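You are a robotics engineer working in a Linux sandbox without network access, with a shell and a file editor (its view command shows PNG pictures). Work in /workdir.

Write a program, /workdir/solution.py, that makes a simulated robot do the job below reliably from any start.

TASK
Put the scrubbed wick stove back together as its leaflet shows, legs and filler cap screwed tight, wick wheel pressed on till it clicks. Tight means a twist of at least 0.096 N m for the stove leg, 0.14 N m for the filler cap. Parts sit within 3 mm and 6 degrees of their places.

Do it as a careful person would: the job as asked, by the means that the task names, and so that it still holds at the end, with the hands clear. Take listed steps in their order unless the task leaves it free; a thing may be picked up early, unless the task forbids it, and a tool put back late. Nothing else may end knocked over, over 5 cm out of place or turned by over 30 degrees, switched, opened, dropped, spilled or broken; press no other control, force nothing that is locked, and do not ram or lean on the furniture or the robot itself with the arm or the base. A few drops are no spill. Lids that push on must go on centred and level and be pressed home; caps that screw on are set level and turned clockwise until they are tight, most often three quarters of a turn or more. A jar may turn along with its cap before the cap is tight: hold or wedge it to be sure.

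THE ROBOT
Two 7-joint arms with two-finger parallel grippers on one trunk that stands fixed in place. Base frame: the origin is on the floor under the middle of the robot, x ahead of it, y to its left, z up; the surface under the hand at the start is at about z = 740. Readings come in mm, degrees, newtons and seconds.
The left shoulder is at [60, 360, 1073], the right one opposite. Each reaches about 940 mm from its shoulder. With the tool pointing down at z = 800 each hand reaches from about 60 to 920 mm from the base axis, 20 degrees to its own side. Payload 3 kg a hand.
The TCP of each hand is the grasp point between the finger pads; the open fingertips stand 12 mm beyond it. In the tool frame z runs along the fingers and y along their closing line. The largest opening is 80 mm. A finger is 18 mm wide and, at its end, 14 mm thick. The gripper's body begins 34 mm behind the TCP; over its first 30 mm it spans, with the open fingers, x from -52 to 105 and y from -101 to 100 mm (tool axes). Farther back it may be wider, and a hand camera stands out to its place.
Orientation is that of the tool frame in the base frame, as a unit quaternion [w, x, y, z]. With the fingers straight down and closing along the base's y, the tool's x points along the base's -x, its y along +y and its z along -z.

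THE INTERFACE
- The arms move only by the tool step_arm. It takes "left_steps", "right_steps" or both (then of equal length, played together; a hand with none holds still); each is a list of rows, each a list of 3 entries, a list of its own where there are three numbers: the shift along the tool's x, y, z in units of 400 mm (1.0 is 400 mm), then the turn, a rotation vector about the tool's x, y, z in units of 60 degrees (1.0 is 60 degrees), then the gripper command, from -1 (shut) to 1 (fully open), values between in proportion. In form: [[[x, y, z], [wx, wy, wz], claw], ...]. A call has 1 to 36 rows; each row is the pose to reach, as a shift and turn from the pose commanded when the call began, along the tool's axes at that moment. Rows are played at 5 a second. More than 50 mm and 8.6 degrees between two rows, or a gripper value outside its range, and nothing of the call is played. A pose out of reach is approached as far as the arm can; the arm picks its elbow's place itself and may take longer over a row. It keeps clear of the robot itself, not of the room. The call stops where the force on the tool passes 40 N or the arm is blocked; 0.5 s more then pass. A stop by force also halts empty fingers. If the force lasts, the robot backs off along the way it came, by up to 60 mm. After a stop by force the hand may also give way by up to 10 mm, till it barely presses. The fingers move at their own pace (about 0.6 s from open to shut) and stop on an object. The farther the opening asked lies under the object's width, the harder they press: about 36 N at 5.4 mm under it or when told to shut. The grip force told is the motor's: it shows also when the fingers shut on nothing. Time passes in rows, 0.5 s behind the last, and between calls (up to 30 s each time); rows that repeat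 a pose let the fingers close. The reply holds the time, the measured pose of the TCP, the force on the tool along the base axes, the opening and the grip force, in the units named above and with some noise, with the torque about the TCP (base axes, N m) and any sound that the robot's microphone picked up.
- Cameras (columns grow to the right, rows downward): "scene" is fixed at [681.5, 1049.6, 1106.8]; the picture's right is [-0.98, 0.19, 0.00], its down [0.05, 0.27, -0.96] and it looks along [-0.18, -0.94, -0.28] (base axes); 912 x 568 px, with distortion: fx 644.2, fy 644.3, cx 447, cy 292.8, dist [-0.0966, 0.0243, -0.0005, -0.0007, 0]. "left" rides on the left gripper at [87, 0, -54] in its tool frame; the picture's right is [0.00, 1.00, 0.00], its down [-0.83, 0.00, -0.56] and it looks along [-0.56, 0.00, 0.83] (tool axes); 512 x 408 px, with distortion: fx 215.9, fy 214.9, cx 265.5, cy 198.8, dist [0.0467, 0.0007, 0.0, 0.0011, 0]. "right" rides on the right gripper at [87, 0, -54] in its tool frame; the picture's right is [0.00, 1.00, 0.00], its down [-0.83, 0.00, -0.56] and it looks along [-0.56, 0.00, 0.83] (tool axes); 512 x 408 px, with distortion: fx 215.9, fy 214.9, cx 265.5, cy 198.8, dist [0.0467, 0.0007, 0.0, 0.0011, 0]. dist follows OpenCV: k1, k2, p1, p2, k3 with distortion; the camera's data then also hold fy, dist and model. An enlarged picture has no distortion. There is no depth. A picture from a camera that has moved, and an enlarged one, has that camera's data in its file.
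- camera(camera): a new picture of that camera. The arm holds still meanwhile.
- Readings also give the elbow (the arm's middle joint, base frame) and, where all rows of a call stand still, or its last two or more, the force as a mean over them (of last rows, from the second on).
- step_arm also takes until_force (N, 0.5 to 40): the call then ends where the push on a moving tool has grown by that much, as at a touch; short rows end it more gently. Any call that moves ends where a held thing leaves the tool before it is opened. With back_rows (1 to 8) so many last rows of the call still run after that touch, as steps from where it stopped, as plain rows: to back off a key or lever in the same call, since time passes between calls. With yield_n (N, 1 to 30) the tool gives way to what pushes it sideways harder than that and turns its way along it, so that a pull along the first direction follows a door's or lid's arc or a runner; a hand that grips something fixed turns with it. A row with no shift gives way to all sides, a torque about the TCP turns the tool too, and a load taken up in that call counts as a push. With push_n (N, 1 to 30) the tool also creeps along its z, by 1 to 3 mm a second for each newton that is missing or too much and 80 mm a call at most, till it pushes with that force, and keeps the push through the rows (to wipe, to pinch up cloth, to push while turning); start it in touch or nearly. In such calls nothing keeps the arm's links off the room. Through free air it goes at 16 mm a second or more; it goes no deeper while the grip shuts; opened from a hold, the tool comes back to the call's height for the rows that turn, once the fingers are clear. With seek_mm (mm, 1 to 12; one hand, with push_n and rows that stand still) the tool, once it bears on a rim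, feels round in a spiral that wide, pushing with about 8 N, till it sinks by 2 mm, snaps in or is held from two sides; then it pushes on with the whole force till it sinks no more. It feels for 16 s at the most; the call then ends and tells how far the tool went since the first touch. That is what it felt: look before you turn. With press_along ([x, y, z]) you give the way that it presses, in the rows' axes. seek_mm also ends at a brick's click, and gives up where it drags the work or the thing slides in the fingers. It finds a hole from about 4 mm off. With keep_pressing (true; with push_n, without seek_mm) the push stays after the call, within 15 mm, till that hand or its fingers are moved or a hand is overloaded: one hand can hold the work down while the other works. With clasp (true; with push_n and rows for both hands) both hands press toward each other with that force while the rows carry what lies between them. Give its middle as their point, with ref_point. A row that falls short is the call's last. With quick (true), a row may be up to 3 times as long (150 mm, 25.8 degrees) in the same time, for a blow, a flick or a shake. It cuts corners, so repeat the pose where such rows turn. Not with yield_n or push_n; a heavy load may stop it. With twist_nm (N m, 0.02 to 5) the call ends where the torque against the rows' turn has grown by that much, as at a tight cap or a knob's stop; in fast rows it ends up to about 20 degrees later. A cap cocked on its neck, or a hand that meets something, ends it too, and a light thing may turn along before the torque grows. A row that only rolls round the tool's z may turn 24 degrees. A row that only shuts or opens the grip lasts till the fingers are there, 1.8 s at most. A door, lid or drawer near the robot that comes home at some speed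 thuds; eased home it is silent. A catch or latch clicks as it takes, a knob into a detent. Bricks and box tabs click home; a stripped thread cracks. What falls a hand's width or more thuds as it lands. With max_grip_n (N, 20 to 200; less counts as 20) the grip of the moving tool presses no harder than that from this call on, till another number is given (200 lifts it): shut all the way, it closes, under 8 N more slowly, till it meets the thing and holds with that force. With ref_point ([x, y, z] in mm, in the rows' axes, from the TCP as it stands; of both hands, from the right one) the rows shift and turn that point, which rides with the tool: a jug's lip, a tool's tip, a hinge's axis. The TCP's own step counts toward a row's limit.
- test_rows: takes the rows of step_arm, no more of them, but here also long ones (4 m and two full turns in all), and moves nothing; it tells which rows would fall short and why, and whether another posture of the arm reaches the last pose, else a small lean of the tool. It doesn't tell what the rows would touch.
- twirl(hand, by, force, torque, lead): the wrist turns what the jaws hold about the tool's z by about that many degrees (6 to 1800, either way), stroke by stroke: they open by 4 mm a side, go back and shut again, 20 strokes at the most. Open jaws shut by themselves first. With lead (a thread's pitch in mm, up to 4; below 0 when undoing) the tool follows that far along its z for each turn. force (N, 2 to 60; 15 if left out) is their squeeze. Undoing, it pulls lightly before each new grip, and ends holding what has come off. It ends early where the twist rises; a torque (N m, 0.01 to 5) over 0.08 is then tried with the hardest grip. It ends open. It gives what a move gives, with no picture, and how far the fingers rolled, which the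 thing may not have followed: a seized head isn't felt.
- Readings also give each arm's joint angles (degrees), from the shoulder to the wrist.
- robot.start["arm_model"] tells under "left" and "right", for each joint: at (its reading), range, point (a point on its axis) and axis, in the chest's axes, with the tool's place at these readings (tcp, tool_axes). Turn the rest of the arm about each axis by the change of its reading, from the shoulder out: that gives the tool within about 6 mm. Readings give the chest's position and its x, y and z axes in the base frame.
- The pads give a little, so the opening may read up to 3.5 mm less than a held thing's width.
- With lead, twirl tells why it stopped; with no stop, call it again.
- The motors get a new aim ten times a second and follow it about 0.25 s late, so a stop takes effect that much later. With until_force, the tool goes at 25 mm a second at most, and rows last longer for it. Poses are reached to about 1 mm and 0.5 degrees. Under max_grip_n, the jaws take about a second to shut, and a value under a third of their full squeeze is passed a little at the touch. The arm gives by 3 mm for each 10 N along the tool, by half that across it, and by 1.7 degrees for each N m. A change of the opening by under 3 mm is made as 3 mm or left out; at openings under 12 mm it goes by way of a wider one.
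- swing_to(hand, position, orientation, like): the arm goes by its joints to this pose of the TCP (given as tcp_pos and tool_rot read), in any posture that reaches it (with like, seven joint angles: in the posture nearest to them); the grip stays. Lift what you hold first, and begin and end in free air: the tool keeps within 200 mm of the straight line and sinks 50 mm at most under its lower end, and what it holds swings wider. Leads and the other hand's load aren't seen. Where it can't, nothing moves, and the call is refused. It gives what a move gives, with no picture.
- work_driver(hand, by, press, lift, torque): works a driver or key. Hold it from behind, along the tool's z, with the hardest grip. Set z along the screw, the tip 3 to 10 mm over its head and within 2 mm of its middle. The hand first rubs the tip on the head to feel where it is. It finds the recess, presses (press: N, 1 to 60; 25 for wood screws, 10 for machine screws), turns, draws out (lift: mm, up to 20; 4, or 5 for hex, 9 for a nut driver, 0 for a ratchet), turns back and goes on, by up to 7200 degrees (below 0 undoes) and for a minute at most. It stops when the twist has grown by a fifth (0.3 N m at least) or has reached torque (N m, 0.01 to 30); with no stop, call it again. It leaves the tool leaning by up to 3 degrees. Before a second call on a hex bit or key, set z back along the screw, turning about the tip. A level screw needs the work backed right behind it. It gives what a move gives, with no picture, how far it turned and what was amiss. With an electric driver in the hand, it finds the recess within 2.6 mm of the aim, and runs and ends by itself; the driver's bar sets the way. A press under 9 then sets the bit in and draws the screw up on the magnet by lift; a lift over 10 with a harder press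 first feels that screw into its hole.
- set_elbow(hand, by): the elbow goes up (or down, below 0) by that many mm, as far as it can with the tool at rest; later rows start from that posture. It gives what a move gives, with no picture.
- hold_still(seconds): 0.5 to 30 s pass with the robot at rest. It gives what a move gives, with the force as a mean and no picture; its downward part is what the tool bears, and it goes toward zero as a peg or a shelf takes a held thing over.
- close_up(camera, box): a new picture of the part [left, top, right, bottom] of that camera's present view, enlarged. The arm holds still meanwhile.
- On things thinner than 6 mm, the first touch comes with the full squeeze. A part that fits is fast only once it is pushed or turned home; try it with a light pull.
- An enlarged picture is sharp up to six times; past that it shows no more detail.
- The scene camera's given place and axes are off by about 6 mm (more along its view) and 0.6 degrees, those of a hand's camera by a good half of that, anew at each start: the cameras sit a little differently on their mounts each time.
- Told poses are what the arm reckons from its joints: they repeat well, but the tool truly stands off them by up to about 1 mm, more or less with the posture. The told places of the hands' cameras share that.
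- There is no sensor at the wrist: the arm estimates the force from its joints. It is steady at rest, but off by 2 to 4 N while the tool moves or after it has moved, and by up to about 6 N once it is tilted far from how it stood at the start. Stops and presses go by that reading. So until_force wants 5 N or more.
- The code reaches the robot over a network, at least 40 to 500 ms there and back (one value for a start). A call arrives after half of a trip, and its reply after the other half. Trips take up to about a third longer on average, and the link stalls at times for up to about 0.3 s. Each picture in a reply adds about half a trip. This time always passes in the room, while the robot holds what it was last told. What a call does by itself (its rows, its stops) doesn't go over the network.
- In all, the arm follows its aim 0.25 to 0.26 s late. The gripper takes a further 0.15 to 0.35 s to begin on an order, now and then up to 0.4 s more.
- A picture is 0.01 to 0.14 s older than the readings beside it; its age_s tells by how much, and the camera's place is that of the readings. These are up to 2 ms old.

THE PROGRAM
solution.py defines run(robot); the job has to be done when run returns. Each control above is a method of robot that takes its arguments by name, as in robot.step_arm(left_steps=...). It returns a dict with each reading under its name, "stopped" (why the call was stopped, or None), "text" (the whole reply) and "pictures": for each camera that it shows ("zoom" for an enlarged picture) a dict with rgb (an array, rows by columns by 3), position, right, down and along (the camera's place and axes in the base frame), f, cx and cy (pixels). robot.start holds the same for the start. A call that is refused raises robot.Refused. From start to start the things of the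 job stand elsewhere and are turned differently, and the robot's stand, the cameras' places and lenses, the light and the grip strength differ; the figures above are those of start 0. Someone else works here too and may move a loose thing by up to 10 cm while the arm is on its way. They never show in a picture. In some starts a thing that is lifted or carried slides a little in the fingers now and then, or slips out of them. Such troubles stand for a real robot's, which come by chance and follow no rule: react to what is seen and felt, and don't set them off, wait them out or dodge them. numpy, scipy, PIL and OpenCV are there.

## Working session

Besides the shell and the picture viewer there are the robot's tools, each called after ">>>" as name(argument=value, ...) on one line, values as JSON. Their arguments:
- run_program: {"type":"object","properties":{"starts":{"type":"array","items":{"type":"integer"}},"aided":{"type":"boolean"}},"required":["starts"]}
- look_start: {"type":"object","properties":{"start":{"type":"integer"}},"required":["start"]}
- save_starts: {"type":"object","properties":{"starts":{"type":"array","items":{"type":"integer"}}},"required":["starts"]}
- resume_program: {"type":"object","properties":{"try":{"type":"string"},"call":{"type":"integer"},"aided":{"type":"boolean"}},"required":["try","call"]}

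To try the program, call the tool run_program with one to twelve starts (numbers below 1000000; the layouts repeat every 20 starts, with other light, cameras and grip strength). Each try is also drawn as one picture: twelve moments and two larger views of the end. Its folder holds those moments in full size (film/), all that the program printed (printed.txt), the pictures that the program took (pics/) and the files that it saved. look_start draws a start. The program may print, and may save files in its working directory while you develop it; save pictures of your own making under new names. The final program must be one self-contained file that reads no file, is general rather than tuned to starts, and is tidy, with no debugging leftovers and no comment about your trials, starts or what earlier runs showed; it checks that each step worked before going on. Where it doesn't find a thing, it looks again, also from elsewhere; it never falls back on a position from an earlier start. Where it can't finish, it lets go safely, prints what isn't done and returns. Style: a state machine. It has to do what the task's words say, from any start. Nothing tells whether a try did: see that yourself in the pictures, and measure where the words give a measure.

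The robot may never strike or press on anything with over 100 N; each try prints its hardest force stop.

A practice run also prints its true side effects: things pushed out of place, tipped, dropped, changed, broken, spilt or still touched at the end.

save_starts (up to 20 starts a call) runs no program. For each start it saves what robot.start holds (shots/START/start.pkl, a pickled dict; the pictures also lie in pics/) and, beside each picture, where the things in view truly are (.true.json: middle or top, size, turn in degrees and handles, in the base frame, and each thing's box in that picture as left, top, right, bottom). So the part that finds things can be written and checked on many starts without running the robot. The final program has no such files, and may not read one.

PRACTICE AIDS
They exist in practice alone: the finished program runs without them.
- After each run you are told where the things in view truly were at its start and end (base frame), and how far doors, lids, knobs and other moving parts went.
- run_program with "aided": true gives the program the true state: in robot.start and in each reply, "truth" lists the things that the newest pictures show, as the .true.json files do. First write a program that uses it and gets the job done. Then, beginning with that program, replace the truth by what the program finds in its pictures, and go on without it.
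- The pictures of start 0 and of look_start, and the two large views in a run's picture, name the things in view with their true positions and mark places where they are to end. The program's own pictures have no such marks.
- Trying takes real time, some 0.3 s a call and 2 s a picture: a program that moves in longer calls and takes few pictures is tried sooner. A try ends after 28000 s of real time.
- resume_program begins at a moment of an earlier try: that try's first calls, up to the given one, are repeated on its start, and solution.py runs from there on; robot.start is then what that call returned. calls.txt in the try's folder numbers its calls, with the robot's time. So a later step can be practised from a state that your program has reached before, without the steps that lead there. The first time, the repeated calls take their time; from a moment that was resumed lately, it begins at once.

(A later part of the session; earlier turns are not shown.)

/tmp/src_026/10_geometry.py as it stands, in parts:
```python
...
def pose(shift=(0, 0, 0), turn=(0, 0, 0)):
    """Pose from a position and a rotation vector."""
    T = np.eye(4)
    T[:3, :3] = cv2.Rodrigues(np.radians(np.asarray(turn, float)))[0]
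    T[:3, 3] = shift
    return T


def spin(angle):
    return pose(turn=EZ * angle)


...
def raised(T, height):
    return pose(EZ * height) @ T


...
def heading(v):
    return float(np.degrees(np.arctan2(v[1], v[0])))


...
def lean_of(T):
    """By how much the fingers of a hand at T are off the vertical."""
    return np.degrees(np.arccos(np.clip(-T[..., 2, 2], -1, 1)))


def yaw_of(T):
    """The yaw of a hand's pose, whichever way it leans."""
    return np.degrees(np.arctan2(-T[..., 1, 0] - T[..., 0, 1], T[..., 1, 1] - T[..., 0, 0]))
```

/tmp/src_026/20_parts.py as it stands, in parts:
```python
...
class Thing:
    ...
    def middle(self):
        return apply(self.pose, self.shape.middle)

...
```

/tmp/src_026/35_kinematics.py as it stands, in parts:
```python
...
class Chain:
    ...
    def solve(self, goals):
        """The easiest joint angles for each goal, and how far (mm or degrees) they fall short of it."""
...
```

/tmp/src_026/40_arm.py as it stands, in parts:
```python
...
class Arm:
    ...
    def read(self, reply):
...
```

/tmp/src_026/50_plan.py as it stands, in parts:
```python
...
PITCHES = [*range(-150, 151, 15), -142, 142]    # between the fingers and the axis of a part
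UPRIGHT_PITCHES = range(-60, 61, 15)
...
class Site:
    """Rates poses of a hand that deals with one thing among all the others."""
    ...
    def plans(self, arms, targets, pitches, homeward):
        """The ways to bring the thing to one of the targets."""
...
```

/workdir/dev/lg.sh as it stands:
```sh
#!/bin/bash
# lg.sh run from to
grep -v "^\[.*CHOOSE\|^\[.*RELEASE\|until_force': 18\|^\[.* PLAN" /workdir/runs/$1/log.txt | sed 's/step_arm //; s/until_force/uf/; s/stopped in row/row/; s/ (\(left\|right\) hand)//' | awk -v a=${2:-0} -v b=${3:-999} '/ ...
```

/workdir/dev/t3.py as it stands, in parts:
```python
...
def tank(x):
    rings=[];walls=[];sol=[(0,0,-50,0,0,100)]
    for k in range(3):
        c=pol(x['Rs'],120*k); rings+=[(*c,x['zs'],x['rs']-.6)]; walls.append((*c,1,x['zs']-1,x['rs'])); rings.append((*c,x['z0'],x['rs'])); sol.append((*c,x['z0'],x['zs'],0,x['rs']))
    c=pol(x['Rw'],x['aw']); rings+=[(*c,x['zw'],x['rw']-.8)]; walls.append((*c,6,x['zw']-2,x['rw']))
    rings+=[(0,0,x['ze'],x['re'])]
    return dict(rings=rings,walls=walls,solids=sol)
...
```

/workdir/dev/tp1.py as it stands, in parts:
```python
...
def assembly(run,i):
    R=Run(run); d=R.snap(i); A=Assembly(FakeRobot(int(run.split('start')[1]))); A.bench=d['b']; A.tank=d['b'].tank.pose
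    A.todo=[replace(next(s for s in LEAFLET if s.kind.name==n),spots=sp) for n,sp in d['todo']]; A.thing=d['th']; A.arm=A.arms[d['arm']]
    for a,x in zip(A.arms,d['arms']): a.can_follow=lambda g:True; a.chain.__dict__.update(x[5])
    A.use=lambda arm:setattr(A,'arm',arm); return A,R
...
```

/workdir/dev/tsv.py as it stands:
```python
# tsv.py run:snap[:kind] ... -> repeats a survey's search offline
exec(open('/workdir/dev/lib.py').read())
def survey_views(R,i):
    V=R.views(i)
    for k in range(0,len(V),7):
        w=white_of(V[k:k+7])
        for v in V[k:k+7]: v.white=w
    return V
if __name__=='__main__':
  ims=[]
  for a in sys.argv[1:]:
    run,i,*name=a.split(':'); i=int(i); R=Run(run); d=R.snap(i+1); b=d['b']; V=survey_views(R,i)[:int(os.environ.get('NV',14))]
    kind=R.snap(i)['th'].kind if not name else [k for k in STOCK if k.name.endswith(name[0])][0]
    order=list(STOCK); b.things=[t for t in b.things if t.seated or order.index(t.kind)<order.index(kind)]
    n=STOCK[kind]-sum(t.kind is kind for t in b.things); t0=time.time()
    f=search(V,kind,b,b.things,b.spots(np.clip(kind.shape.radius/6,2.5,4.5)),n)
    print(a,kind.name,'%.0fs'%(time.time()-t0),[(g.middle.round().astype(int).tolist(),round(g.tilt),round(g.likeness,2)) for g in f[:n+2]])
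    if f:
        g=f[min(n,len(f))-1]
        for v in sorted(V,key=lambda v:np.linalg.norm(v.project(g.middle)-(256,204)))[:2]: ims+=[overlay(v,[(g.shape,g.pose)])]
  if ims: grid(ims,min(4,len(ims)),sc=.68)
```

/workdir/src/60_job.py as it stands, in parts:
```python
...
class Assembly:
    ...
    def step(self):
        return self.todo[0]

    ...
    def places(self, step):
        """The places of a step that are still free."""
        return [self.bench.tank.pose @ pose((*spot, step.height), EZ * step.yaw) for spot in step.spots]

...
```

```bash
cd /workdir && cat > dev/tout.py <<'EOF'
exec(open('/workdir/dev/tp1.py').read().split("if __name__=='__main__':\n  for a in sys")[0])
run,i=sys.argv[1],int(sys.argv[2])
A,R=assembly(run,i); th=A.thing; A.site=site=Site(A.bench,th); step=A.step
print(th.middle, th.pose[:3,2], A.bench.tank.pose[:3,3], A.bench.mat.tolist(), A.places(step)[0][:3,3])
for t in A.bench.things:
    if not t.seated: print('   ',t.kind.name,t.middle.round(),round(t.tilt))
homes=[raised(T@spin(y),step.proud) for T in A.places(step) for y in range(0,360,step.kind.period or 10)]
rests=site.rests([90],int(sys.argv[3])); ahead=copy(site)
for T in rests[::2]:
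    ahead.thing=Thing(th.kind,T); on=sorted(ahead.plans(A.arms,homes,UPRIGHT_PITCHES,True),key=lambda p:p.cost)
    if on:
        p=on[0]; l=sorted(site.plans(A.arms,[T,T@spin(180)],PITCHES,False),key=lambda p:p.cost)
        print(ahead.thing.middle.round(),round(heading(T[:3,2])),p.arm.side,'%.1f'%p.cost,'yaw %.0f>%.0f lean %.0f>%.0f'%(yaw_of(p.grasp),yaw_of(p.release),lean_of(p.grasp),lean_of(p.release)),p.arm.chain.solve([p.grasp,p.release])[0].round().astype(int).tolist(), 'lay', [(q.arm.side,round(q.cost,1)) for q in l[:1]])
EOF
python dev/tout.py 028_start403 79 9; python dev/tout.py 028_start419 87 9
```

```text
[322.95 217.97 745.3 ] [1.   0.07 0.01] [454.28 -55.74 749.08] [[341.0, -493.0], [700.0, 386.0]] [454.01 -18.74 801.08]
    top plate [601. 264. 756.] 0
    jacket [ 648. -220.  797.] 0
    pot stand [ 648. -468.  764.] 7
    wick trough [ 363. -290.  761.] 0
    wide sleeve [644.  84. 785.] 0
    narrow sleeve [624. -52. 785.] 0
    flame spreader [ 416. -503.  760.] 22
    leg [396. 350. 823.] 0
    leg [396. 250. 823.] 0
    leg [396. 300. 823.] 0
    wick holder [323. 218. 745.] 89
    socket on the mat [381. 187. 754.] 0
    socket on the mat [381.  95. 754.] 0
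    socket on the mat [433. 187. 754.] 0
    socket on the mat [433.  95. 754.] 0
    socket on the mat [433. 141. 754.] 0
    socket on the mat [381. 141. 754.] 0
[521. 107. 756.] 100 left 19.7 yaw 100>-130 lean 30>60 [[-3, 34, 31, 131, 73, 9, 50], [13, 34, 15, 116, 57, 65, -145]] lay []
[521. 107. 756.] 120 right 16.8 yaw 120>-130 lean 30>60 [[59, 52, -8, 87, -25, 57, -50], [42, 56, 2, 71, -8, 113, -185]] lay []
[ 511. -263.  756.] 140 left 17.8 yaw -40>50 lean 30>60 [[64, 56, -11, 92, -6, 4, 25], [14, 34, 14, 116, 58, 65, 35]] lay []
[ 511. -263.  756.] -160 left 13.6 yaw -160>-120 lean 45>45 [[74, 67, -18, 67, -38, 52, -68], [19, 26, 15, 125, 60, 46, -137]] lay [('right', np.float64(22.3))]
[ 511. -263.  756.] -140 left 16.2 yaw -140>-130 lean 30>60 [[66, 74, -10, 46, -22, 68, -68], [13, 34, 15, 116, 57, 65, -145]] lay [('right', np.float64(22.2))]
[ 511. -263.  756.] -120 right 15.2 yaw -120>-120 lean 45>45 [[-3, 25, 7, 141, 110, 36, 17], [44, 42, 2, 92, -12, 90, -190]] lay [('right', np.float64(21.7))]
[ 511. -263.  756.] -100 right 14.7 yaw -100>-120 lean 45>45 [[-11, 28, 11, 137, 81, 40, 23], [44, 42, 2, 92, -12, 90, -190]] lay []
[ 501. -363.  756.] 40 right 16.9 yaw 40>-130 lean 30>60 [[11, 30, -5, 127, -18, 50, -19], [42, 56, 2, 71, -8, 113, -185]] lay [('right', np.float64(16.5))]
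[ 501. -363.  756.] 60 right 17.1 yaw 60>-130 lean 30>60 [[15, 28, -8, 131, -29, 44, -27], [42, 56, 2, 71, -8, 113, -185]] lay [('right', np.float64(16.6))]
[ 501. -363.  756.] 80 left 16.9 yaw -100>50 lean 30>60 [[48, 74, 15, 53, 15, 34, -62], [14, 34, 14, 116, 58, 65, 35]] lay [('right', np.float64(16.2))]
[ 501. -363.  756.] 100 left 15.8 yaw -80>50 lean 30>60 [[51, 70, 11, 63, 9, 21, -35], [14, 34, 14, 116, 58, 65, 35]] lay [('right', np.float64(16.7))]
[ 501. -363.  756.] 120 left 15.1 yaw 120>-130 lean 30>60 [[56, 69, 4, 66, -5, 16, -179], [13, 34, 15, 116, 57, 65, -145]] lay [('right', np.float64(16.3))]
[ 501. -363.  756.] 140 left 13.3 yaw 140>-120 lean 45>45 [[75, 73, -26, 70, -14, 0, -130], [19, 26, 15, 125, 60, 46, -137]] lay [('right', np.float64(16.4))]
[ 501. -363.  756.] 160 left 13.4 yaw 160>-120 lean 45>45 [[76, 73, -26, 63, -33, 20, -97], [19, 26, 15, 125, 60, 46, -137]] lay [('right', np.float64(16.6))]
[ 501. -363.  756.] -140 right 17.2 yaw 40>70 lean 30>60 [[-3, 23, 3, 142, 114, 20, -152], [51, 52, -3, 79, -17, 106, -18]] lay [('right', np.float64(20.2))]
[ 501. -363.  756.] -100 right 16.1 yaw 80>80 lean 30>60 [[-21, 25, 14, 141, 61, 28, -146], [55, 49, -4, 85, -23, 101, -22]] lay [('right', np.float64(17.4))]
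[ 501. -363.  756.] -80 right 15.7 yaw 100>100 lean 30>60 [[-20, 26, 12, 136, 42, 36, -147], [60, 42, -6, 98, -35, 89, -29]] lay [('right', np.float64(16.5))]
[ 501. -363.  756.] -60 right 16.6 yaw -60>-130 lean 30>60 [[-14, 28, 6, 131, 30, 44, 26], [42, 56, 2, 71, -8, 113, -185]] lay [('right', np.float64(16.2))]
[ 501. -363.  756.] -40 right 16.4 yaw -40>-130 lean 30>60 [[-10, 30, 4, 127, 19, 51, 18], [42, 56, 2, 71, -8, 113, -185]] lay [('right', np.float64(16.1))]
[ 501. -363.  756.] -20 right 14.7 yaw -20>-120 lean 45>45 [[-6, 40, 1, 110, 10, 74, 8], [44, 42, 2, 92, -12, 90, -190]] lay [('right', np.float64(16.0))]
[451. 327. 756.] 40 left 11.9 yaw 40>-120 lean 45>45 [[-10, 32, 4, 127, 24, 63, 15], [19, 26, 15, 125, 60, 46, -137]] lay []
[451. 327. 756.] 60 left 12.3 yaw 60>-120 lean 45>45 [[-15, 29, 6, 133, 37, 56, 19], [19, 26, 15, 125, 60, 46, -137]] lay []
[451. 327. 756.] -20 left 11.3 yaw -20>-120 lean 45>45 [[11, 35, -2, 120, -7, 70, -6], [19, 26, 15, 125, 60, 46, -137]] lay []
[601. 267. 756.] 0 left 11.7 yaw -0>-120 lean 45>45 [[7, 56, 1, 78, 4, 91, 6], [19, 26, 15, 125, 60, 46, -137]] lay [('left', np.float64(22.7))]
[601. 267. 756.] 20 left 11.8 yaw 20>-120 lean 45>45 [[0, 54, 4, 83, 13, 85, 18], [19, 26, 15, 125, 60, 46, -137]] lay [('right', np.float64(19.9))]
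[601. 267. 756.] 40 left 12.0 yaw 40>-120 lean 45>45 [[-6, 49, 7, 93, 23, 76, 27], [19, 26, 15, 125, 60, 46, -137]] lay [('right', np.float64(20.2))]
[601. 267. 756.] 60 left 12.2 yaw 60>-120 lean 45>45 [[-11, 44, 10, 104, 34, 64, 34], [19, 26, 15, 125, 60, 46, -137]] lay [('right', np.float64(17.5))]
[601. 267. 756.] 80 left 12.4 yaw 80>-120 lean 45>45 [[-15, 40, 14, 115, 48, 50, 37], [19, 26, 15, 125, 60, 46, -137]] lay [('right', np.float64(18.6))]
[601. 267. 756.] 100 left 12.7 yaw 100>-120 lean 45>45 [[-17, 36, 18, 123, 68, 38, 36], [19, 26, 15, 125, 60, 46, -137]] lay [('left', np.float64(21.9))]
[601. 267. 756.] 120 left 13.1 yaw 120>-120 lean 45>45 [[-13, 34, 17, 126, 96, 29, 28], [19, 26, 15, 125, 60, 46, -137]] lay [('left', np.float64(21.8))]
[601. 267. 756.] -160 right 16.6 yaw -160>-130 lean 30>60 [[58, 66, -11, 69, -19, 21, -129], [42, 56, 2, 71, -8, 113, -185]] lay [('left', np.float64(21.9))]
[601. 267. 756.] -140 right 15.1 yaw -140>-130 lean 45>45 [[61, 68, -16, 78, -6, -9, -153], [40, 43, 3, 90, -7, 92, -184]] lay [('left', np.float64(21.9))]
[601. 267. 756.] -120 right 18.5 yaw -120>-130 lean 30>60 [[42, 65, 9, 73, -1, 13, -195], [42, 56, 2, 71, -8, 113, -185]] lay [('left', np.float64(22.0))]
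[601. 267. 756.] -100 left 13.4 yaw -100>-110 lean 30>60 [[30, 36, -13, 120, -39, 37, -48], [16, 28, 14, 127, 80, 54, -149]] lay [('left', np.float64(22.2))]
[601. 267. 756.] -80 left 13.2 yaw -80>-110 lean 30>60 [[26, 38, -9, 113, -28, 48, -40], [16, 28, 14, 127, 80, 54, -149]] lay [('left', np.float64(22.5))]
[601. 267. 756.] -60 left 13.1 yaw -60>-110 lean 30>60 [[22, 41, -6, 106, -19, 57, -30], [16, 28, 14, 127, 80, 54, -149]] lay [('left', np.float64(23.1))]
[601. 267. 756.] -40 left 13.6 yaw -40>-110 lean 30>60 [[17, 44, -4, 100, -11, 64, -19], [16, 28, 14, 127, 80, 54, -149]] lay [('left', np.float64(23.0))]
[601. 267. 756.] -20 left 14.6 yaw -20>-110 lean 30>60 [[12, 45, -1, 96, -4, 68, -6], [16, 28, 14, 127, 80, 54, -149]] lay [('left', np.float64(22.8))]
[461. 227. 756.] 0 left 14.6 yaw 180>70 lean 30>60 [[10, 30, 5, 127, 6, 53, -170], [16, 28, 13, 127, 80, 54, 31]] lay [('right', np.float64(23.3))]
[461. 227. 756.] 20 left 14.1 yaw 20>-110 lean 30>60 [[8, 28, 5, 130, 18, 49, 17], [16, 28, 14, 127, 80, 54, -149]] lay []
[461. 227. 756.] 40 left 18.1 yaw 40>-120 lean 45>45 [[-1, 33, 7, 125, 31, 60, 21], [19, 26, 15, 125, 60, 46, -137]] lay []
[461. 227. 756.] -100 left 15.2 yaw -100>-110 lean 30>60 [[35, 24, -9, 140, -47, 35, -30], [16, 28, 14, 127, 80, 54, -149]] lay []
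[461. 227. 756.] -80 left 12.0 yaw -80>-120 lean 45>45 [[37, 32, -6, 127, -34, 59, -21], [19, 26, 15, 125, 60, 46, -137]] lay []
[461. 227. 756.] -60 left 14.3 yaw -60>-110 lean 30>60 [[29, 28, -4, 131, -20, 48, -18], [16, 28, 14, 127, 80, 54, -149]] lay [('right', np.float64(27.1))]
[461. 227. 756.] -40 left 18.4 yaw -40>-120 lean 30>60 [[24, 30, -2, 127, -10, 53, -10], [14, 31, 15, 122, 68, 59, -146]] lay [('right', np.float64(23.5))]
[461. 227. 756.] -20 left 18.1 yaw -20>-110 lean 30>60 [[18, 30, 0, 126, -1, 54, -1], [16, 28, 14, 127, 80, 54, -149]] lay [('right', np.float64(21.9))]
[ 401. -413.  756.] 0 right 13.8 yaw -0>-120 lean 45>45 [[-4, 30, -2, 130, -4, 65, -3], [44, 42, 2, 92, -12, 90, -190]] lay [('right', np.float64(17.8))]
[ 401. -413.  756.] 20 right 14.1 yaw 20>-120 lean 45>45 [[3, 29, -4, 132, -15, 62, -9], [44, 42, 2, 92, -12, 90, -190]] lay [('right', np.float64(17.8))]
[ 401. -413.  756.] 40 right 17.5 yaw 40>-130 lean 30>60 [[5, 20, -6, 146, -27, 40, -16], [42, 56, 2, 71, -8, 113, -185]] lay [('right', np.float64(17.8))]
[ 401. -413.  756.] 60 right 18.0 yaw 60>-130 lean 30>60 [[8, 19, -8, 150, -43, 35, -20], [42, 56, 2, 71, -8, 113, -185]] lay [('right', np.float64(17.9))]
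[ 401. -413.  756.] 80 right 17.9 yaw 80>-130 lean 30>60 [[7, 17, -8, 153, -63, 31, -20], [42, 56, 2, 71, -8, 113, -185]] lay [('right', np.float64(17.9))]
[ 401. -413.  756.] 100 left 17.3 yaw 100>-130 lean 30>60 [[58, 69, 11, 66, 0, 17, -200], [13, 34, 15, 116, 57, 65, -145]] lay [('right', np.float64(17.9))]
[ 401. -413.  756.] 120 left 14.7 yaw 120>-130 lean 30>60 [[67, 68, -1, 66, -9, 16, -165], [13, 34, 15, 116, 57, 65, -145]] lay [('right', np.float64(17.8))]
[ 401. -413.  756.] 140 left 14.8 yaw 140>-130 lean 30>60 [[73, 70, -9, 62, -17, 23, -134], [13, 34, 15, 116, 57, 65, -145]] lay [('right', np.float64(17.9))]
[ 401. -413.  756.] 160 left 16.0 yaw -20>50 lean 30>60 [[76, 75, -13, 51, -19, 38, 68], [14, 34, 14, 116, 58, 65, 35]] lay [('right', np.float64(18.1))]
[ 401. -413.  756.] -160 right 18.5 yaw 20>70 lean 30>60 [[7, 16, -15, 157, 138, 26, -164], [51, 52, -3, 79, -17, 106, -18]] lay [('right', np.float64(19.6))]
[ 401. -413.  756.] -140 right 17.2 yaw 40>70 lean 30>60 [[-8, 16, -4, 156, 115, 27, -164], [51, 52, -3, 79, -17, 106, -18]] lay [('right', np.float64(20.8))]
[ 401. -413.  756.] -120 right 16.4 yaw 60>70 lean 30>60 [[-17, 16, 3, 155, 90, 28, -162], [51, 52, -3, 79, -17, 106, -18]] lay [('right', np.float64(20.3))]
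[ 401. -413.  756.] -100 right 15.9 yaw 80>80 lean 30>60 [[-23, 17, 7, 153, 66, 31, -160], [55, 49, -4, 85, -23, 101, -22]] lay [('right', np.float64(18.6))]
[ 401. -413.  756.] -80 right 17.4 yaw -80>-130 lean 30>60 [[-23, 19, 6, 150, 46, 35, 19], [42, 56, 2, 71, -8, 113, -185]] lay [('right', np.float64(18.2))]
[ 401. -413.  756.] -60 right 15.0 yaw 120>100 lean 30>60 [[-23, 20, 6, 147, 29, 40, -163], [60, 42, -6, 98, -35, 89, -29]] lay [('right', np.float64(18.1))]
[ 401. -413.  756.] -40 right 15.9 yaw 140>100 lean 30>60 [[-19, 21, 4, 144, 16, 44, -169], [60, 42, -6, 98, -35, 89, -29]] lay [('right', np.float64(18.0))]
[ 401. -413.  756.] -20 right 15.9 yaw 160>100 lean 30>60 [[-13, 22, 2, 142, 5, 46, -175], [60, 42, -6, 98, -35, 89, -29]] lay [('right', np.float64(17.9))]
[323.04 381.65 745.71] [1.   0.03 0.01] [454.88 -55.75 749.51] [[341.0, -495.0], [699.0, 385.0]] [454.76 -18.75 801.51]
    top plate [637. 340. 757.] 0
    jacket [ 652. -202.  798.] 0
    pot stand [ 661. -458.  764.] 7
    wick trough [ 425. -256.  762.] 0
    wide sleeve [629.  72. 786.] 0
    narrow sleeve [698. -55. 785.] 0
    flame spreader [ 363. -393.  762.] 0
    leg [513. 106. 823.] 0
    leg [395. 350. 823.] 0
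    leg [395. 300. 823.] 0
    wick holder [323. 382. 746.] 89
    socket on the mat [380. 186. 755.] 0
    socket on the mat [380. 140. 755.] 0
    socket on the mat [380.  94. 755.] 0
    socket on the mat [432.  94. 755.] 0
    socket on the mat [432. 186. 755.] 0
    socket on the mat [432. 140. 755.] 0
[471. 265. 756.] -80 right 18.0 yaw 100>130 lean 30>60 [[36, 56, 22, 92, 19, 17, -72], [65, 32, -7, 118, -57, 70, -31]] lay [('right', np.float64(21.3))]
[471. 265. 756.] -60 right 17.9 yaw 120>130 lean 30>60 [[37, 58, 19, 83, 23, 34, -92], [65, 32, -7, 118, -57, 70, -31]] lay [('right', np.float64(19.5))]
[471. 265. 756.] -40 right 18.2 yaw 140>130 lean 30>60 [[40, 63, 16, 70, 21, 51, -106], [65, 32, -7, 118, -57, 70, -31]] lay [('right', np.float64(19.2))]
[471. 265. 756.] -20 left 14.4 yaw -20>170 lean 45>45 [[15, 38, -1, 113, -4, 74, -3], [30, 44, 8, 89, 14, 88, -158]] lay [('right', np.float64(19.1))]
[541. 185. 756.] 100 left 16.4 yaw 100>160 lean 45>45 [[-4, 31, 15, 131, 86, 35, 27], [33, 46, 7, 85, 9, 92, -163]] lay [('right', np.float64(20.5))]
[541. 185. 756.] 140 right 22.0 yaw -40>130 lean 30>60 [[64, 60, -13, 75, -24, 53, 113], [65, 32, -7, 118, -57, 70, -31]] lay []
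[541. 185. 756.] 160 right 20.7 yaw 160>160 lean 45>45 [[72, 57, -20, 86, -45, 41, -63], [20, 34, 10, 109, 29, 72, -148]] lay []
[ 561. -315.  756.] 160 right 19.8 yaw 160>160 lean 45>45 [[12, 27, -3, 137, -140, 31, -13], [20, 34, 10, 109, 29, 72, -148]] lay []
[ 561. -315.  756.] 180 left 17.5 yaw 180>160 lean 45>45 [[70, 75, -21, 55, -35, 38, -86], [33, 46, 7, 85, 9, 92, -163]] lay [('right', np.float64(24.5))]
[ 561. -315.  756.] -140 right 20.8 yaw 40>130 lean 30>60 [[-48, 44, 48, 145, 23, -18, -78], [65, 32, -7, 118, -57, 70, -31]] lay [('right', np.float64(19.0))]
[ 491. -395.  756.] 0 right 20.4 yaw -0>170 lean 45>45 [[-2, 39, -1, 111, -2, 75, -2], [22, 37, 10, 104, 23, 77, -151]] lay [('right', np.float64(18.3))]
[ 491. -395.  756.] 40 right 20.4 yaw -140>130 lean 30>60 [[5, 29, -3, 129, -22, 49, -200], [65, 32, -7, 118, -57, 70, -31]] lay [('right', np.float64(18.4))]
[ 491. -395.  756.] 80 right 17.0 yaw 80>160 lean 45>45 [[20, 29, -10, 133, -51, 50, -24], [20, 34, 10, 109, 29, 72, -148]] lay [('right', np.float64(18.9))]
[ 491. -395.  756.] 100 right 18.3 yaw 100>160 lean 45>45 [[19, 26, -10, 140, -74, 43, -21], [20, 34, 10, 109, 29, 72, -148]] lay [('right', np.float64(18.9))]
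[ 491. -395.  756.] 140 left 16.4 yaw 140>170 lean 45>45 [[73, 77, -23, 59, -19, 6, -127], [30, 44, 8, 89, 14, 88, -158]] lay [('right', np.float64(18.2))]
[ 491. -395.  756.] 160 left 17.2 yaw 160>160 lean 45>45 [[74, 79, -22, 50, -32, 28, -100], [33, 46, 7, 85, 9, 92, -163]] lay [('right', np.float64(18.1))]
[ 491. -395.  756.] -140 right 18.2 yaw -140>170 lean 45>45 [[-16, 22, 2, 146, 116, 38, 14], [22, 37, 10, 104, 23, 77, -151]] lay [('right', np.float64(18.8))]
[ 491. -395.  756.] -120 right 19.2 yaw 60>130 lean 30>60 [[-20, 23, 11, 143, 82, 24, -149], [65, 32, -7, 118, -57, 70, -31]] lay [('right', np.float64(19.0))]
[ 491. -395.  756.] -80 right 17.2 yaw 100>130 lean 30>60 [[-24, 26, 11, 137, 40, 37, -149], [65, 32, -7, 118, -57, 70, -31]] lay [('right', np.float64(19.1))]
[ 491. -395.  756.] -60 right 20.7 yaw -60>170 lean 45>45 [[-22, 34, 5, 122, 30, 63, 20], [22, 37, 10, 104, 23, 77, -151]] lay [('right', np.float64(18.6))]
[ 491. -395.  756.] -40 right 20.5 yaw -40>170 lean 45>45 [[-16, 37, 3, 116, 18, 70, 14], [22, 37, 10, 104, 23, 77, -151]] lay [('right', np.float64(18.5))]
[ 491. -395.  756.] -20 right 16.5 yaw -20>170 lean 45>45 [[-9, 39, 1, 112, 8, 74, 6], [22, 37, 10, 104, 23, 77, -151]] lay [('right', np.float64(18.4))]
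[631. 335. 756.] 40 left 15.7 yaw 40>160 lean 45>45 [[-11, 55, 6, 81, 19, 83, 25], [33, 46, 7, 85, 9, 92, -163]] lay []
[631. 335. 756.] 60 left 14.6 yaw 60>160 lean 45>45 [[-16, 49, 9, 94, 29, 71, 34], [33, 46, 7, 85, 9, 92, -163]] lay []
[631. 335. 756.] 80 left 14.6 yaw 80>160 lean 45>45 [[-21, 44, 12, 106, 41, 57, 39], [33, 46, 7, 85, 9, 92, -163]] lay []
[631. 335. 756.] 100 left 14.9 yaw 100>160 lean 45>45 [[-24, 40, 17, 116, 57, 42, 40], [33, 46, 7, 85, 9, 92, -163]] lay []
[631. 335. 756.] 120 left 15.2 yaw 120>160 lean 45>45 [[-25, 37, 20, 122, 81, 30, 35], [33, 46, 7, 85, 9, 92, -163]] lay [('left', np.float64(29.6))]
[631. 335. 756.] -140 left 16.7 yaw -140>170 lean 45>45 [[24, 35, -17, 123, -106, 25, -27], [30, 44, 8, 89, 14, 88, -158]] lay [('left', np.float64(28.6))]
[631. 335. 756.] -120 left 16.3 yaw -120>170 lean 45>45 [[30, 38, -20, 121, -74, 32, -37], [30, 44, 8, 89, 14, 88, -158]] lay [('left', np.float64(28.4))]
[631. 335. 756.] -100 left 16.0 yaw -100>170 lean 45>45 [[29, 41, -16, 114, -52, 45, -41], [30, 44, 8, 89, 14, 88, -158]] lay [('left', np.float64(28.4))]
[631. 335. 756.] -80 left 14.8 yaw -80>170 lean 45>45 [[25, 45, -12, 103, -37, 60, -38], [30, 44, 8, 89, 14, 88, -158]] lay [('left', np.float64(28.5))]
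[631. 335. 756.] -60 left 14.8 yaw -60>170 lean 45>45 [[20, 50, -9, 91, -26, 73, -32], [30, 44, 8, 89, 14, 88, -158]] lay [('left', np.float64(28.5))]
[631. 335. 756.] -40 left 14.9 yaw -40>170 lean 45>45 [[15, 56, -6, 79, -16, 85, -23], [30, 44, 8, 89, 14, 88, -158]] lay [('left', np.float64(28.6))]
[641. 175. 756.] 40 left 19.0 yaw 40>170 lean 45>45 [[0, 57, 9, 80, 25, 78, 35], [30, 44, 8, 89, 14, 88, -158]] lay []
[641. 175. 756.] 80 left 18.8 yaw 80>160 lean 45>45 [[-9, 45, 17, 106, 48, 47, 46], [33, 46, 7, 85, 9, 92, -163]] lay [('right', np.float64(20.0))]
[641. 175. 756.] 100 left 16.2 yaw 100>160 lean 45>45 [[-13, 42, 24, 115, 66, 30, 44], [33, 46, 7, 85, 9, 92, -163]] lay []
[641. 175. 756.] 140 right 25.6 yaw -40>130 lean 30>60 [[55, 74, -12, 48, -21, 61, 102], [65, 32, -7, 118, -57, 70, -31]] lay []
[371. 265. 756.] 160 right 18.1 yaw 160>160 lean 45>45 [[85, 57, -15, 83, -41, 55, -55], [20, 34, 10, 109, 29, 72, -148]] lay [('left', np.float64(32.2))]
[371. 265. 756.] 180 right 16.8 yaw 180>170 lean 45>45 [[89, 52, -22, 96, -52, 34, -59], [22, 37, 10, 104, 23, 77, -151]] lay []
[371. 265. 756.] -160 right 17.8 yaw 20>130 lean 30>60 [[89, 50, -26, 104, -24, 11, 78], [65, 32, -7, 118, -57, 70, -31]] lay []
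[371. 265. 756.] -140 right 17.5 yaw 40>130 lean 30>60 [[85, 50, -22, 109, -8, -2, 42], [65, 32, -7, 118, -57, 70, -31]] lay []
[371. 265. 756.] -120 left 17.2 yaw -120>160 lean 45>45 [[36, 19, -1, 155, -78, 46, -9], [33, 46, 7, 85, 9, 92, -163]] lay []
[371. 265. 756.] -100 right 18.2 yaw 80>130 lean 30>60 [[47, 49, 17, 110, 5, -5, -30], [65, 32, -7, 118, -57, 70, -31]] lay []
[371. 265. 756.] -40 right 22.2 yaw 140>130 lean 30>60 [[42, 53, 19, 91, 25, 38, -106], [65, 32, -7, 118, -57, 70, -32]] lay []
[371. 265. 756.] -20 left 28.6 yaw -20>160 lean 45>45 [[17, 28, 0, 133, -2, 64, -1], [33, 46, 7, 85, 9, 92, -163]] lay [('right', np.float64(25.8))]
```

```bash
cd /workdir && W=220 dev/lg.sh 028_start419 36 94 | grep -v "in hand\|stove\|uf'\|left -\?[0-9]"; ls runs/028_start403; sed -n 1,243p src/20_parts.py | grep -n "LEAFLET" -A22 | head -60
```

```text
[36] #182 t430 r1553 SEAT wick holder
[38] #189 t441 r1568 VERIFY wick holder
    sits [  0.13 -37.32  51.32] tilt 0.0 support 0.90 CHOOSE
[40] #193 t448 r1577 LOCATE wick holder
    at [496.11 114.92 769.51] by [ 0.07  0.93 -0.  ] tilt 0.0 like 0.92 9s
    left cost 2.7 yaw -8>-10 lean 0>0 home True -> PICK
[42] #198 t456 r1592 PICK wick holder
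    last look [-0.27 -0.07 -0.  ] width 10.9 joints [ 22.  21.   6. 137.  -6.  22.  26.]
[43] #206 t477 r1616 CARRY wick holder
[44] #209 t482 r1624 SEAT wick holder
[46] #216 t492 r1644 VERIFY wick holder
    #220 set_elbow {'hand': 'left', 'by': 9.16} p[495.5, -72.5, 951.8] F[0.7, 1.0, 0.3] w23.8 
    sits [ 32.21 -18.72  51.53] tilt 0.0 support 0.90 CHOOSE
[48] #221 t500 r1653 LOCATE wick holder
    #225 set_elbow {'hand': 'left', 'by': 21.01} p[364.5, 251.6, 937.2] F[-0.7, 1.4, 1.3] w80.1 
    at [359.31 230.61 769.51] by [ 0.6   1.47 -0.24] tilt 0.0 like 0.89 10s
    left cost 14.2 yaw -104>-120 lean 45>45 home True -> LOCATE
[50] #227 t510 r1673 LOCATE leg
    at [394.98 249.79 822.51] by [-0.06  0.01 -0.11] tilt 0.0 like 0.72 12s
    right cost 13.4 yaw 36>40 lean 0>0 home False -> PICK
[52] #233 t530 r1690 PICK leg
    #235 set_elbow {'hand': 'right', 'by': 30.42} p[396.7, 250.8, 933.3] F[0.5, 0.2, 1.5] w27.7 
    last look [ 0.58 -0.13  0.  ] width 17.9 joints [51. 37. 12. 91. -9. 52. 31.]
[53] #242 t547 r1716 CARRY leg
[54] #245 t551 r1722 SEAT leg
[56] #252 t560 r1747 LOCATE leg
    #256 set_elbow {'hand': 'right', 'by': 10.78} p[524.4, 106.7, 968.2] F[-0.8, 0.0, 0.5] w80.1 
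    at [513.21 105.71 822.51] by [ 2.21  0.71 -0.5 ] tilt 0.0 like 0.76 11s
[59] #258 t576 r1766 LOCATE wick holder
    at [359.2  258.83 769.51] by [ 0.13 -0.35 -0.  ] tilt 0.0 like 0.92 10s
    left cost 6.8 yaw -92>-90 lean 15>15 home True -> PICK
[61] #263 t584 r1783 PICK wick holder
    last look [ 0.09  0.4  -0.  ] width 10.9 joints [  6.   4.  11. 164. -43.  22. -33.]
[62] #271 t605 r1803 CARRY wick holder
    #273 set_elbow {'hand': 'left', 'by': 9.04} p[486.8, -36.3, 875.0] F[0.4, 0.1, 1.6] w10.9 
[63] #275 t612 r1814 SEAT wick holder
[65] #282 t622 r1835 VERIFY wick holder
    sits [32.15 18.32 51.42] tilt 0.0 support 0.90 CHOOSE
[67] #286 t630 r1843 LOCATE wick holder
    at [443.99 260.9  769.51] by [-0.3  0.8 -0. ] tilt 0.0 like 0.89 8s
    left cost 4.6 yaw 2>-30 lean 15>15 home True -> PICK
[69] #291 t638 r1856 PICK wick holder
    last look [-0.31  0.09 -0.  ] width 10.9 joints [ -7.  15.  19. 146.  -2.  35.  16.]
[70] #299 t660 r1876 CARRY wick holder
    #301 set_elbow {'hand': 'left', 'by': 13.76} p[423.0, -74.4, 883.7] F[1.1, 1.9, 0.9] w10.9 
[71] #303 t667 r1888 SEAT wick holder
[73] #310 t678 r1905 VERIFY wick holder
    sits [-31.83 -18.75  51.39] tilt 0.0 support 0.91 CHOOSE
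[75] #314 t685 r1914 LOCATE wick holder
    at [323.17 381.78 745.69] by [-0.1   0.22  0.05] tilt 89.4 like 0.86 17s
[78] #318 t693 r1930 LOCATE wick holder
    at [359.   230.91 769.51] by [-0.31  0.3   0.  ] tilt 0.0 like 0.96 13s
    right cost 5.3 yaw 37>40 lean 0>0 home True -> PICK
[80] #324 t712 r1954 PICK wick holder
    #326 set_elbow {'hand': 'right', 'by': 28.78} p[356.9, 231.5, 933.9] F[-1.9, -1.0, 0.7] w21.9 
    last look [-0.05 -0.53 -0.  ] width 10.9 joints [ 55.  41.   9. 100.  -9.  39.  32.]
[81] #333 t734 r1984 CARRY wick holder
[82] #336 t739 r1992 SEAT wick holder
[84] #343 t750 r2013 VERIFY wick holder
    sits [-31.87  18.74  50.83] tilt 0.0 support 0.96 CHOOSE
[86] #348 t764 r2029 LOCATE wick holder
    #350 set_elbow {'hand': 'left', 'by': 8.94} p[405.1, 450.4, 945.7] F[-0.5, 0.5, 2.2] w80.1 
    at [323.04 381.65 745.71] by [-0.13 -0.13  0.02] tilt 89.3 like 0.79 15s
    #355 test_rows right hand would fall short: row 14, 15, 16, 17, 18, 19 (row 14: the arm would meet the other arm; short by 24.0 mm and 129.0 degrees; another posture
    #356 test_rows right hand would fall short: row 10, 11, 12, 13 (row 10: the arm would meet the other arm; short by 37.0 mm and 129.0 degrees; another posture of the 
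    right cost 18.4 yaw 2>-20 lean 1>0 home False -> PICK
[88] #357 t802 r2095 PICK wick holder
    #359 set_elbow {'hand': 'right', 'by': 21.3} p[308.2, 381.3, 932.4] F[-1.6, -0.5, 0.1] w23.8 
    last look [-1.63 -0.1  -0.  ] width 10.7 joints [68. 68.  6. 55. -7. 58. 72.]
[89] #366 t827 r2120 CARRY wick holder
[90] #369 t836 r2135 SEAT wick holder
[92] #376 t845 r2148 LOCATE wick holder
    at [ 488.02 -394.13  755.63] by [-2.98  0.87 -0.38] tilt 89.6 like 0.92 12s
    #382 test_rows left hand would fall short: row 15, 16, 17, 18, 19, 20, 21, 22, 23, 24, 25, 26, 27 (row 15: the arm is stretched; short by 37.0 mm and 238.0 degrees; 
    #383 test_rows left hand would fall short: row 15, 16, 17, 18, 19, 20, 21 (row 15: joint 7 at its end (1 is at the shoulder); short by 11.0 mm and 72.0 degrees; anot
    right cost 13.8 yaw 86>85 lean 0>0 home False -> PICK
[94] #384 t858 r2207 PICK wick holder
    last look [ 0.1  -0.32 -0.  ] width 39.3 joints [  15.   18.  -15.  148.   19.   15. -104.]
all.txt
calls.txt
film
film.png
log.txt
meta.pkl
pics
printed.txt
solution.py
209:LEAFLET = [
210-    Step(STRAINER, 55, [NECK]),
211-    Step(WHEEL, 56, [SPINDLE], proud=2, clicks=True),
212-    Step(CAP, 57, [NECK], proud=4, torque=0.2, pitch=2, turn=690),
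213-    Step(HOLDER, 52, WICK_TUBES, proud=5),
214-    Step(TROUGH, 72),
215-    Step(LEG, 52, STUDS, proud=6.5, torque=0.14, pitch=1, turn=1400),
216-    Step(NARROW_SLEEVE, 76.3),
217-    Step(WIDE_SLEEVE, 76.3),
218-    Step(JACKET, 76.3),
219-    Step(SPREADER, 138.7),
220-    Step(PLATE, 187.2),
221-    Step(STAND, 189.9, yaw=30, proud=1),
222-]
223-
224-
225-@dataclass(eq=False)
226-class Thing:
227-    kind: Kind
228-    pose: np.ndarray
229-    likeness: float = 0.0       # how well the pictures confirmed it
230-    seated: bool = False
231-    tries: int = 0
```

```bash
cd /workdir && for r in 028_start403 028_start419 025_start203 026_start319; do echo $r; grep -m1 -A3 "SURVEY" runs/$r/log.txt | head -0; grep -m1 " l0\.[0-9]*;" runs/$r/log.txt | tr ';' '\n' | grep holder; done; W=220 dev/lg.sh 028_start403 26 70 | grep -v "in hand\|stove\|uf'\|left -\?[0-9]\|set_elbow\|CARRY\|SEAT\|VERIFY"
```

```text
028_start403
  holder [374, 123, 770] 0 l0.78
  holder [317, 217, 745] 90 l0.73
  holder [366, 223, 769] 0 l0.71
  holder [327, 120, 759] 0 l0.69
  holder [354, 166, 769] 0 l0.68
  holder [359, 397, 759] 0 l0.67 856s
028_start419
  holder [444, 260, 770] 0 l0.80
  holder [317, 381, 746] 91 l0.77
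  holder [496, 114, 770] 0 l0.73
  holder [333, 97, 759] 2 l0.67
  holder [359, 229, 770] 0 l0.65
  holder [359, 259, 770] 0 l0.59 847s
025_start203
  holder [374, 122, 769] 0 l0.85
  holder [326, 119, 759] 0 l0.78
  holder [353, 165, 769] 0 l0.76
  holder [365, 222, 768] 0 l0.76
  holder [358, 397, 759] 0 l0.74
  holder [317, 215, 747] 105 l0.73 625s
026_start319
  holder [444, 261, 770] 0 l0.81
  holder [496, 115, 770] 0 l0.79
  holder [317, 382, 746] 91 l0.78
  holder [359, 259, 770] 0 l0.75
  holder [333, 98, 760] 3 l0.66
  holder [359, 231, 770] 0 l0.64 515s
[26] #162 t312 r1215 LOCATE filler cap
    at [ 519.8  -324.03  761.08] by [-1.2  -1.03 -0.5 ] tilt 0.0 like 0.93 7s
    right cost 5.8 yaw 39>40 lean 0>0 home True -> PICK
[28] #167 t318 r1223 PICK filler cap
    last look [-0.24 -0.13  0.  ] width 32.0 joints [ -2.  20.   6. 144.  -7.  17. -29.]
    #184 {'push_n': 8, 'seek_mm': 4, 'press_along': [0.0, 0.0, 1.0]} p[370.5, -57.0, 829.2] F[1.3, -3.2, 0.9] w32.0 the right tool went since the first touch: [0.2, -0.2, -3.8] | row 3: it sank and bears again, or is hel
[31] #184 t354 r1302 FASTEN filler cap
    #185 twirl {'hand': 'right', 'by': 1440, 'force': 15, 'torque': 0.2, 'lead': 2} p[371.3, -55.5, 825.9] F[-1.2, -0.6, 0.2] w49.8 fingers rolled: 717.0 | strokes: 7 | stopped: the twist at the wrist rose to the torque 
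    sits [-83.11   0.22  57.06] tilt 0.0 support 0.96 CHOOSE
[35] #191 t432 r1525 LOCATE wick holder
    at [323.04 217.7  745.36] by [6.1  0.3  0.21] tilt 89.1 like 0.86 21s
[38] #195 t442 r1546 LOCATE wick holder
    at [326.25 119.9  759.08] by [-0.55  0.   -0.05] tilt 0.0 like 0.97 12s
    left cost 4.5 yaw -30>-30 lean 0>0 home True -> PICK
[40] #200 t454 r1567 PICK wick holder
    last look [0.26 0.25 0.  ] width 10.8 joints [ 26.  10.  12. 162. -14.   9.  22.]
    sits [ 31.73 -18.46  51.43] tilt 0.0 support 0.92 CHOOSE
[46] #223 t502 r1624 LOCATE wick holder
    at [373.51 123.05 769.08] by [-0.16  0.32 -0.77] tilt 0.0 like 0.96 9s
    left cost 3.9 yaw -59>-59 lean 0>0 home True -> PICK
[48] #228 t510 r1640 PICK wick holder
    last look [ 0.02 -0.02 -0.  ] width 10.8 joints [ 16.  12.  17. 156. -15.  12. -11.]
    sits [ -0.02 -36.91  51.51] tilt 0.0 support 0.90 CHOOSE
[54] #252 t555 r1700 LOCATE wick holder
    at [353.19 166.05 769.08] by [-0.6  0.3 -0. ] tilt 0.0 like 0.99 9s
    #260 swing_to {'hand': 'left', 'position': [449.8, 364.7, 1280.3], 'orientation': [0.0, 0.0, 1.0, 0.0], 'like': [-1.42, -28.65, 0.57, 116.43, 0.16, 92.1, -0.92]} p[449.5, 364.4, 1280.2] F[0.7, -0.2, -0.4] w79.8 
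    right cost 4.6 yaw 52>51 lean 0>0 home True -> PICK
[56] #261 t576 r1723 PICK wick holder
    last look [-0.3  -0.28 -0.  ] width 11.0 joints [ 47.  34.  13. 115. -14.  33.  18.]
    sits [32.12 18.68 51.04] tilt 0.0 support 0.95 CHOOSE
[62] #285 t627 r1793 LOCATE wick holder
    at [365.57 223.   769.08] by [-0.13  0.16 -0.01] tilt 0.0 like 0.82 10s
    left cost 10.5 yaw -88>-70 lean 30>30 home True -> PICK
[64] #290 t636 r1808 PICK wick holder
    last look [ 0.23  0.42 -0.  ] width 10.8 joints [ 16.   9.  15. 154. -42.  43. -20.]
    sits [-31.84  18.59  51.16] tilt 0.0 support 0.90 CHOOSE
[70] #313 t682 r1861 LOCATE wick holder
    at [358.44 396.93 759.08] by [-0.28 -0.19 -0.  ] tilt 0.0 like 0.97 9s
    #318 test_rows left hand would fall short: row 15, 16, 17, 18, 19, 20, 21 (row 15: the arm would meet the robot's body; short by 4.0 mm and 40.0 degrees; another pos
    #320 test_rows left hand would fall short: row 15, 16, 17, 18, 19, 20 (row 15: the arm would meet the robot's body; short by 4.0 mm and 40.0 degrees; another posture
    left cost 7.8 yaw -94>-50 lean 15>15 home True -> PICK
```

```bash
cd /workdir && grep -n "left the tool\|!!!!" runs/028_start413/log.txt | cut -c1-260; grep -n "stove True" runs/028_start413/log.txt | awk '{gsub(/[\[\]]/," "); if (($4>1.5||$4<-1.5||$5>1.5||$5<-1.5)) print}'; cat runs/028_start413/printed.txt
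```

```text
363:    #535 step_arm {'until_force': 18} p[649.5, 19.0, 841.1] F[-1.6, 0.6, 1.5] w26.6 stopped in row 7 (left hand): the held thing left the tool
364:  !!!! stopped in row 7 (left hand): the held thing left the tool; the commanded pose is now the measured one
383:    #614 step_arm {'until_force': 18} p[649.5, 17.1, 845.8] F[0.2, -1.9, -0.7] w44.8 stopped in row 7 (left hand): the held thing left the tool
384:  !!!! stopped in row 7 (left hand): the held thing left the tool; the commanded pose is now the measured one
488:    #781 step_arm {} p[590.0, 197.2, 840.4] F[-0.8, -0.4, 0.5] w0.0 stopped in row 5 (left hand): the held thing left the tool
489:  !!!! stopped in row 5 (left hand): the held thing left the tool; the commanded pose is now the measured one
38:    stove True  0.99 1.61  yaw -0.11 support 0.97
329:    stove True   7.05 18.74  yaw 7.10 support 0.60
pick: stopped in row 7 (left hand): the held thing left the tool; the commanded pose is now the measured one
pick: stopped in row 7 (left hand): the held thing left the tool; the commanded pose is now the measured one
carry: stopped in row 5 (left hand): the held thing left the tool; the commanded pose is now the measured one
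```

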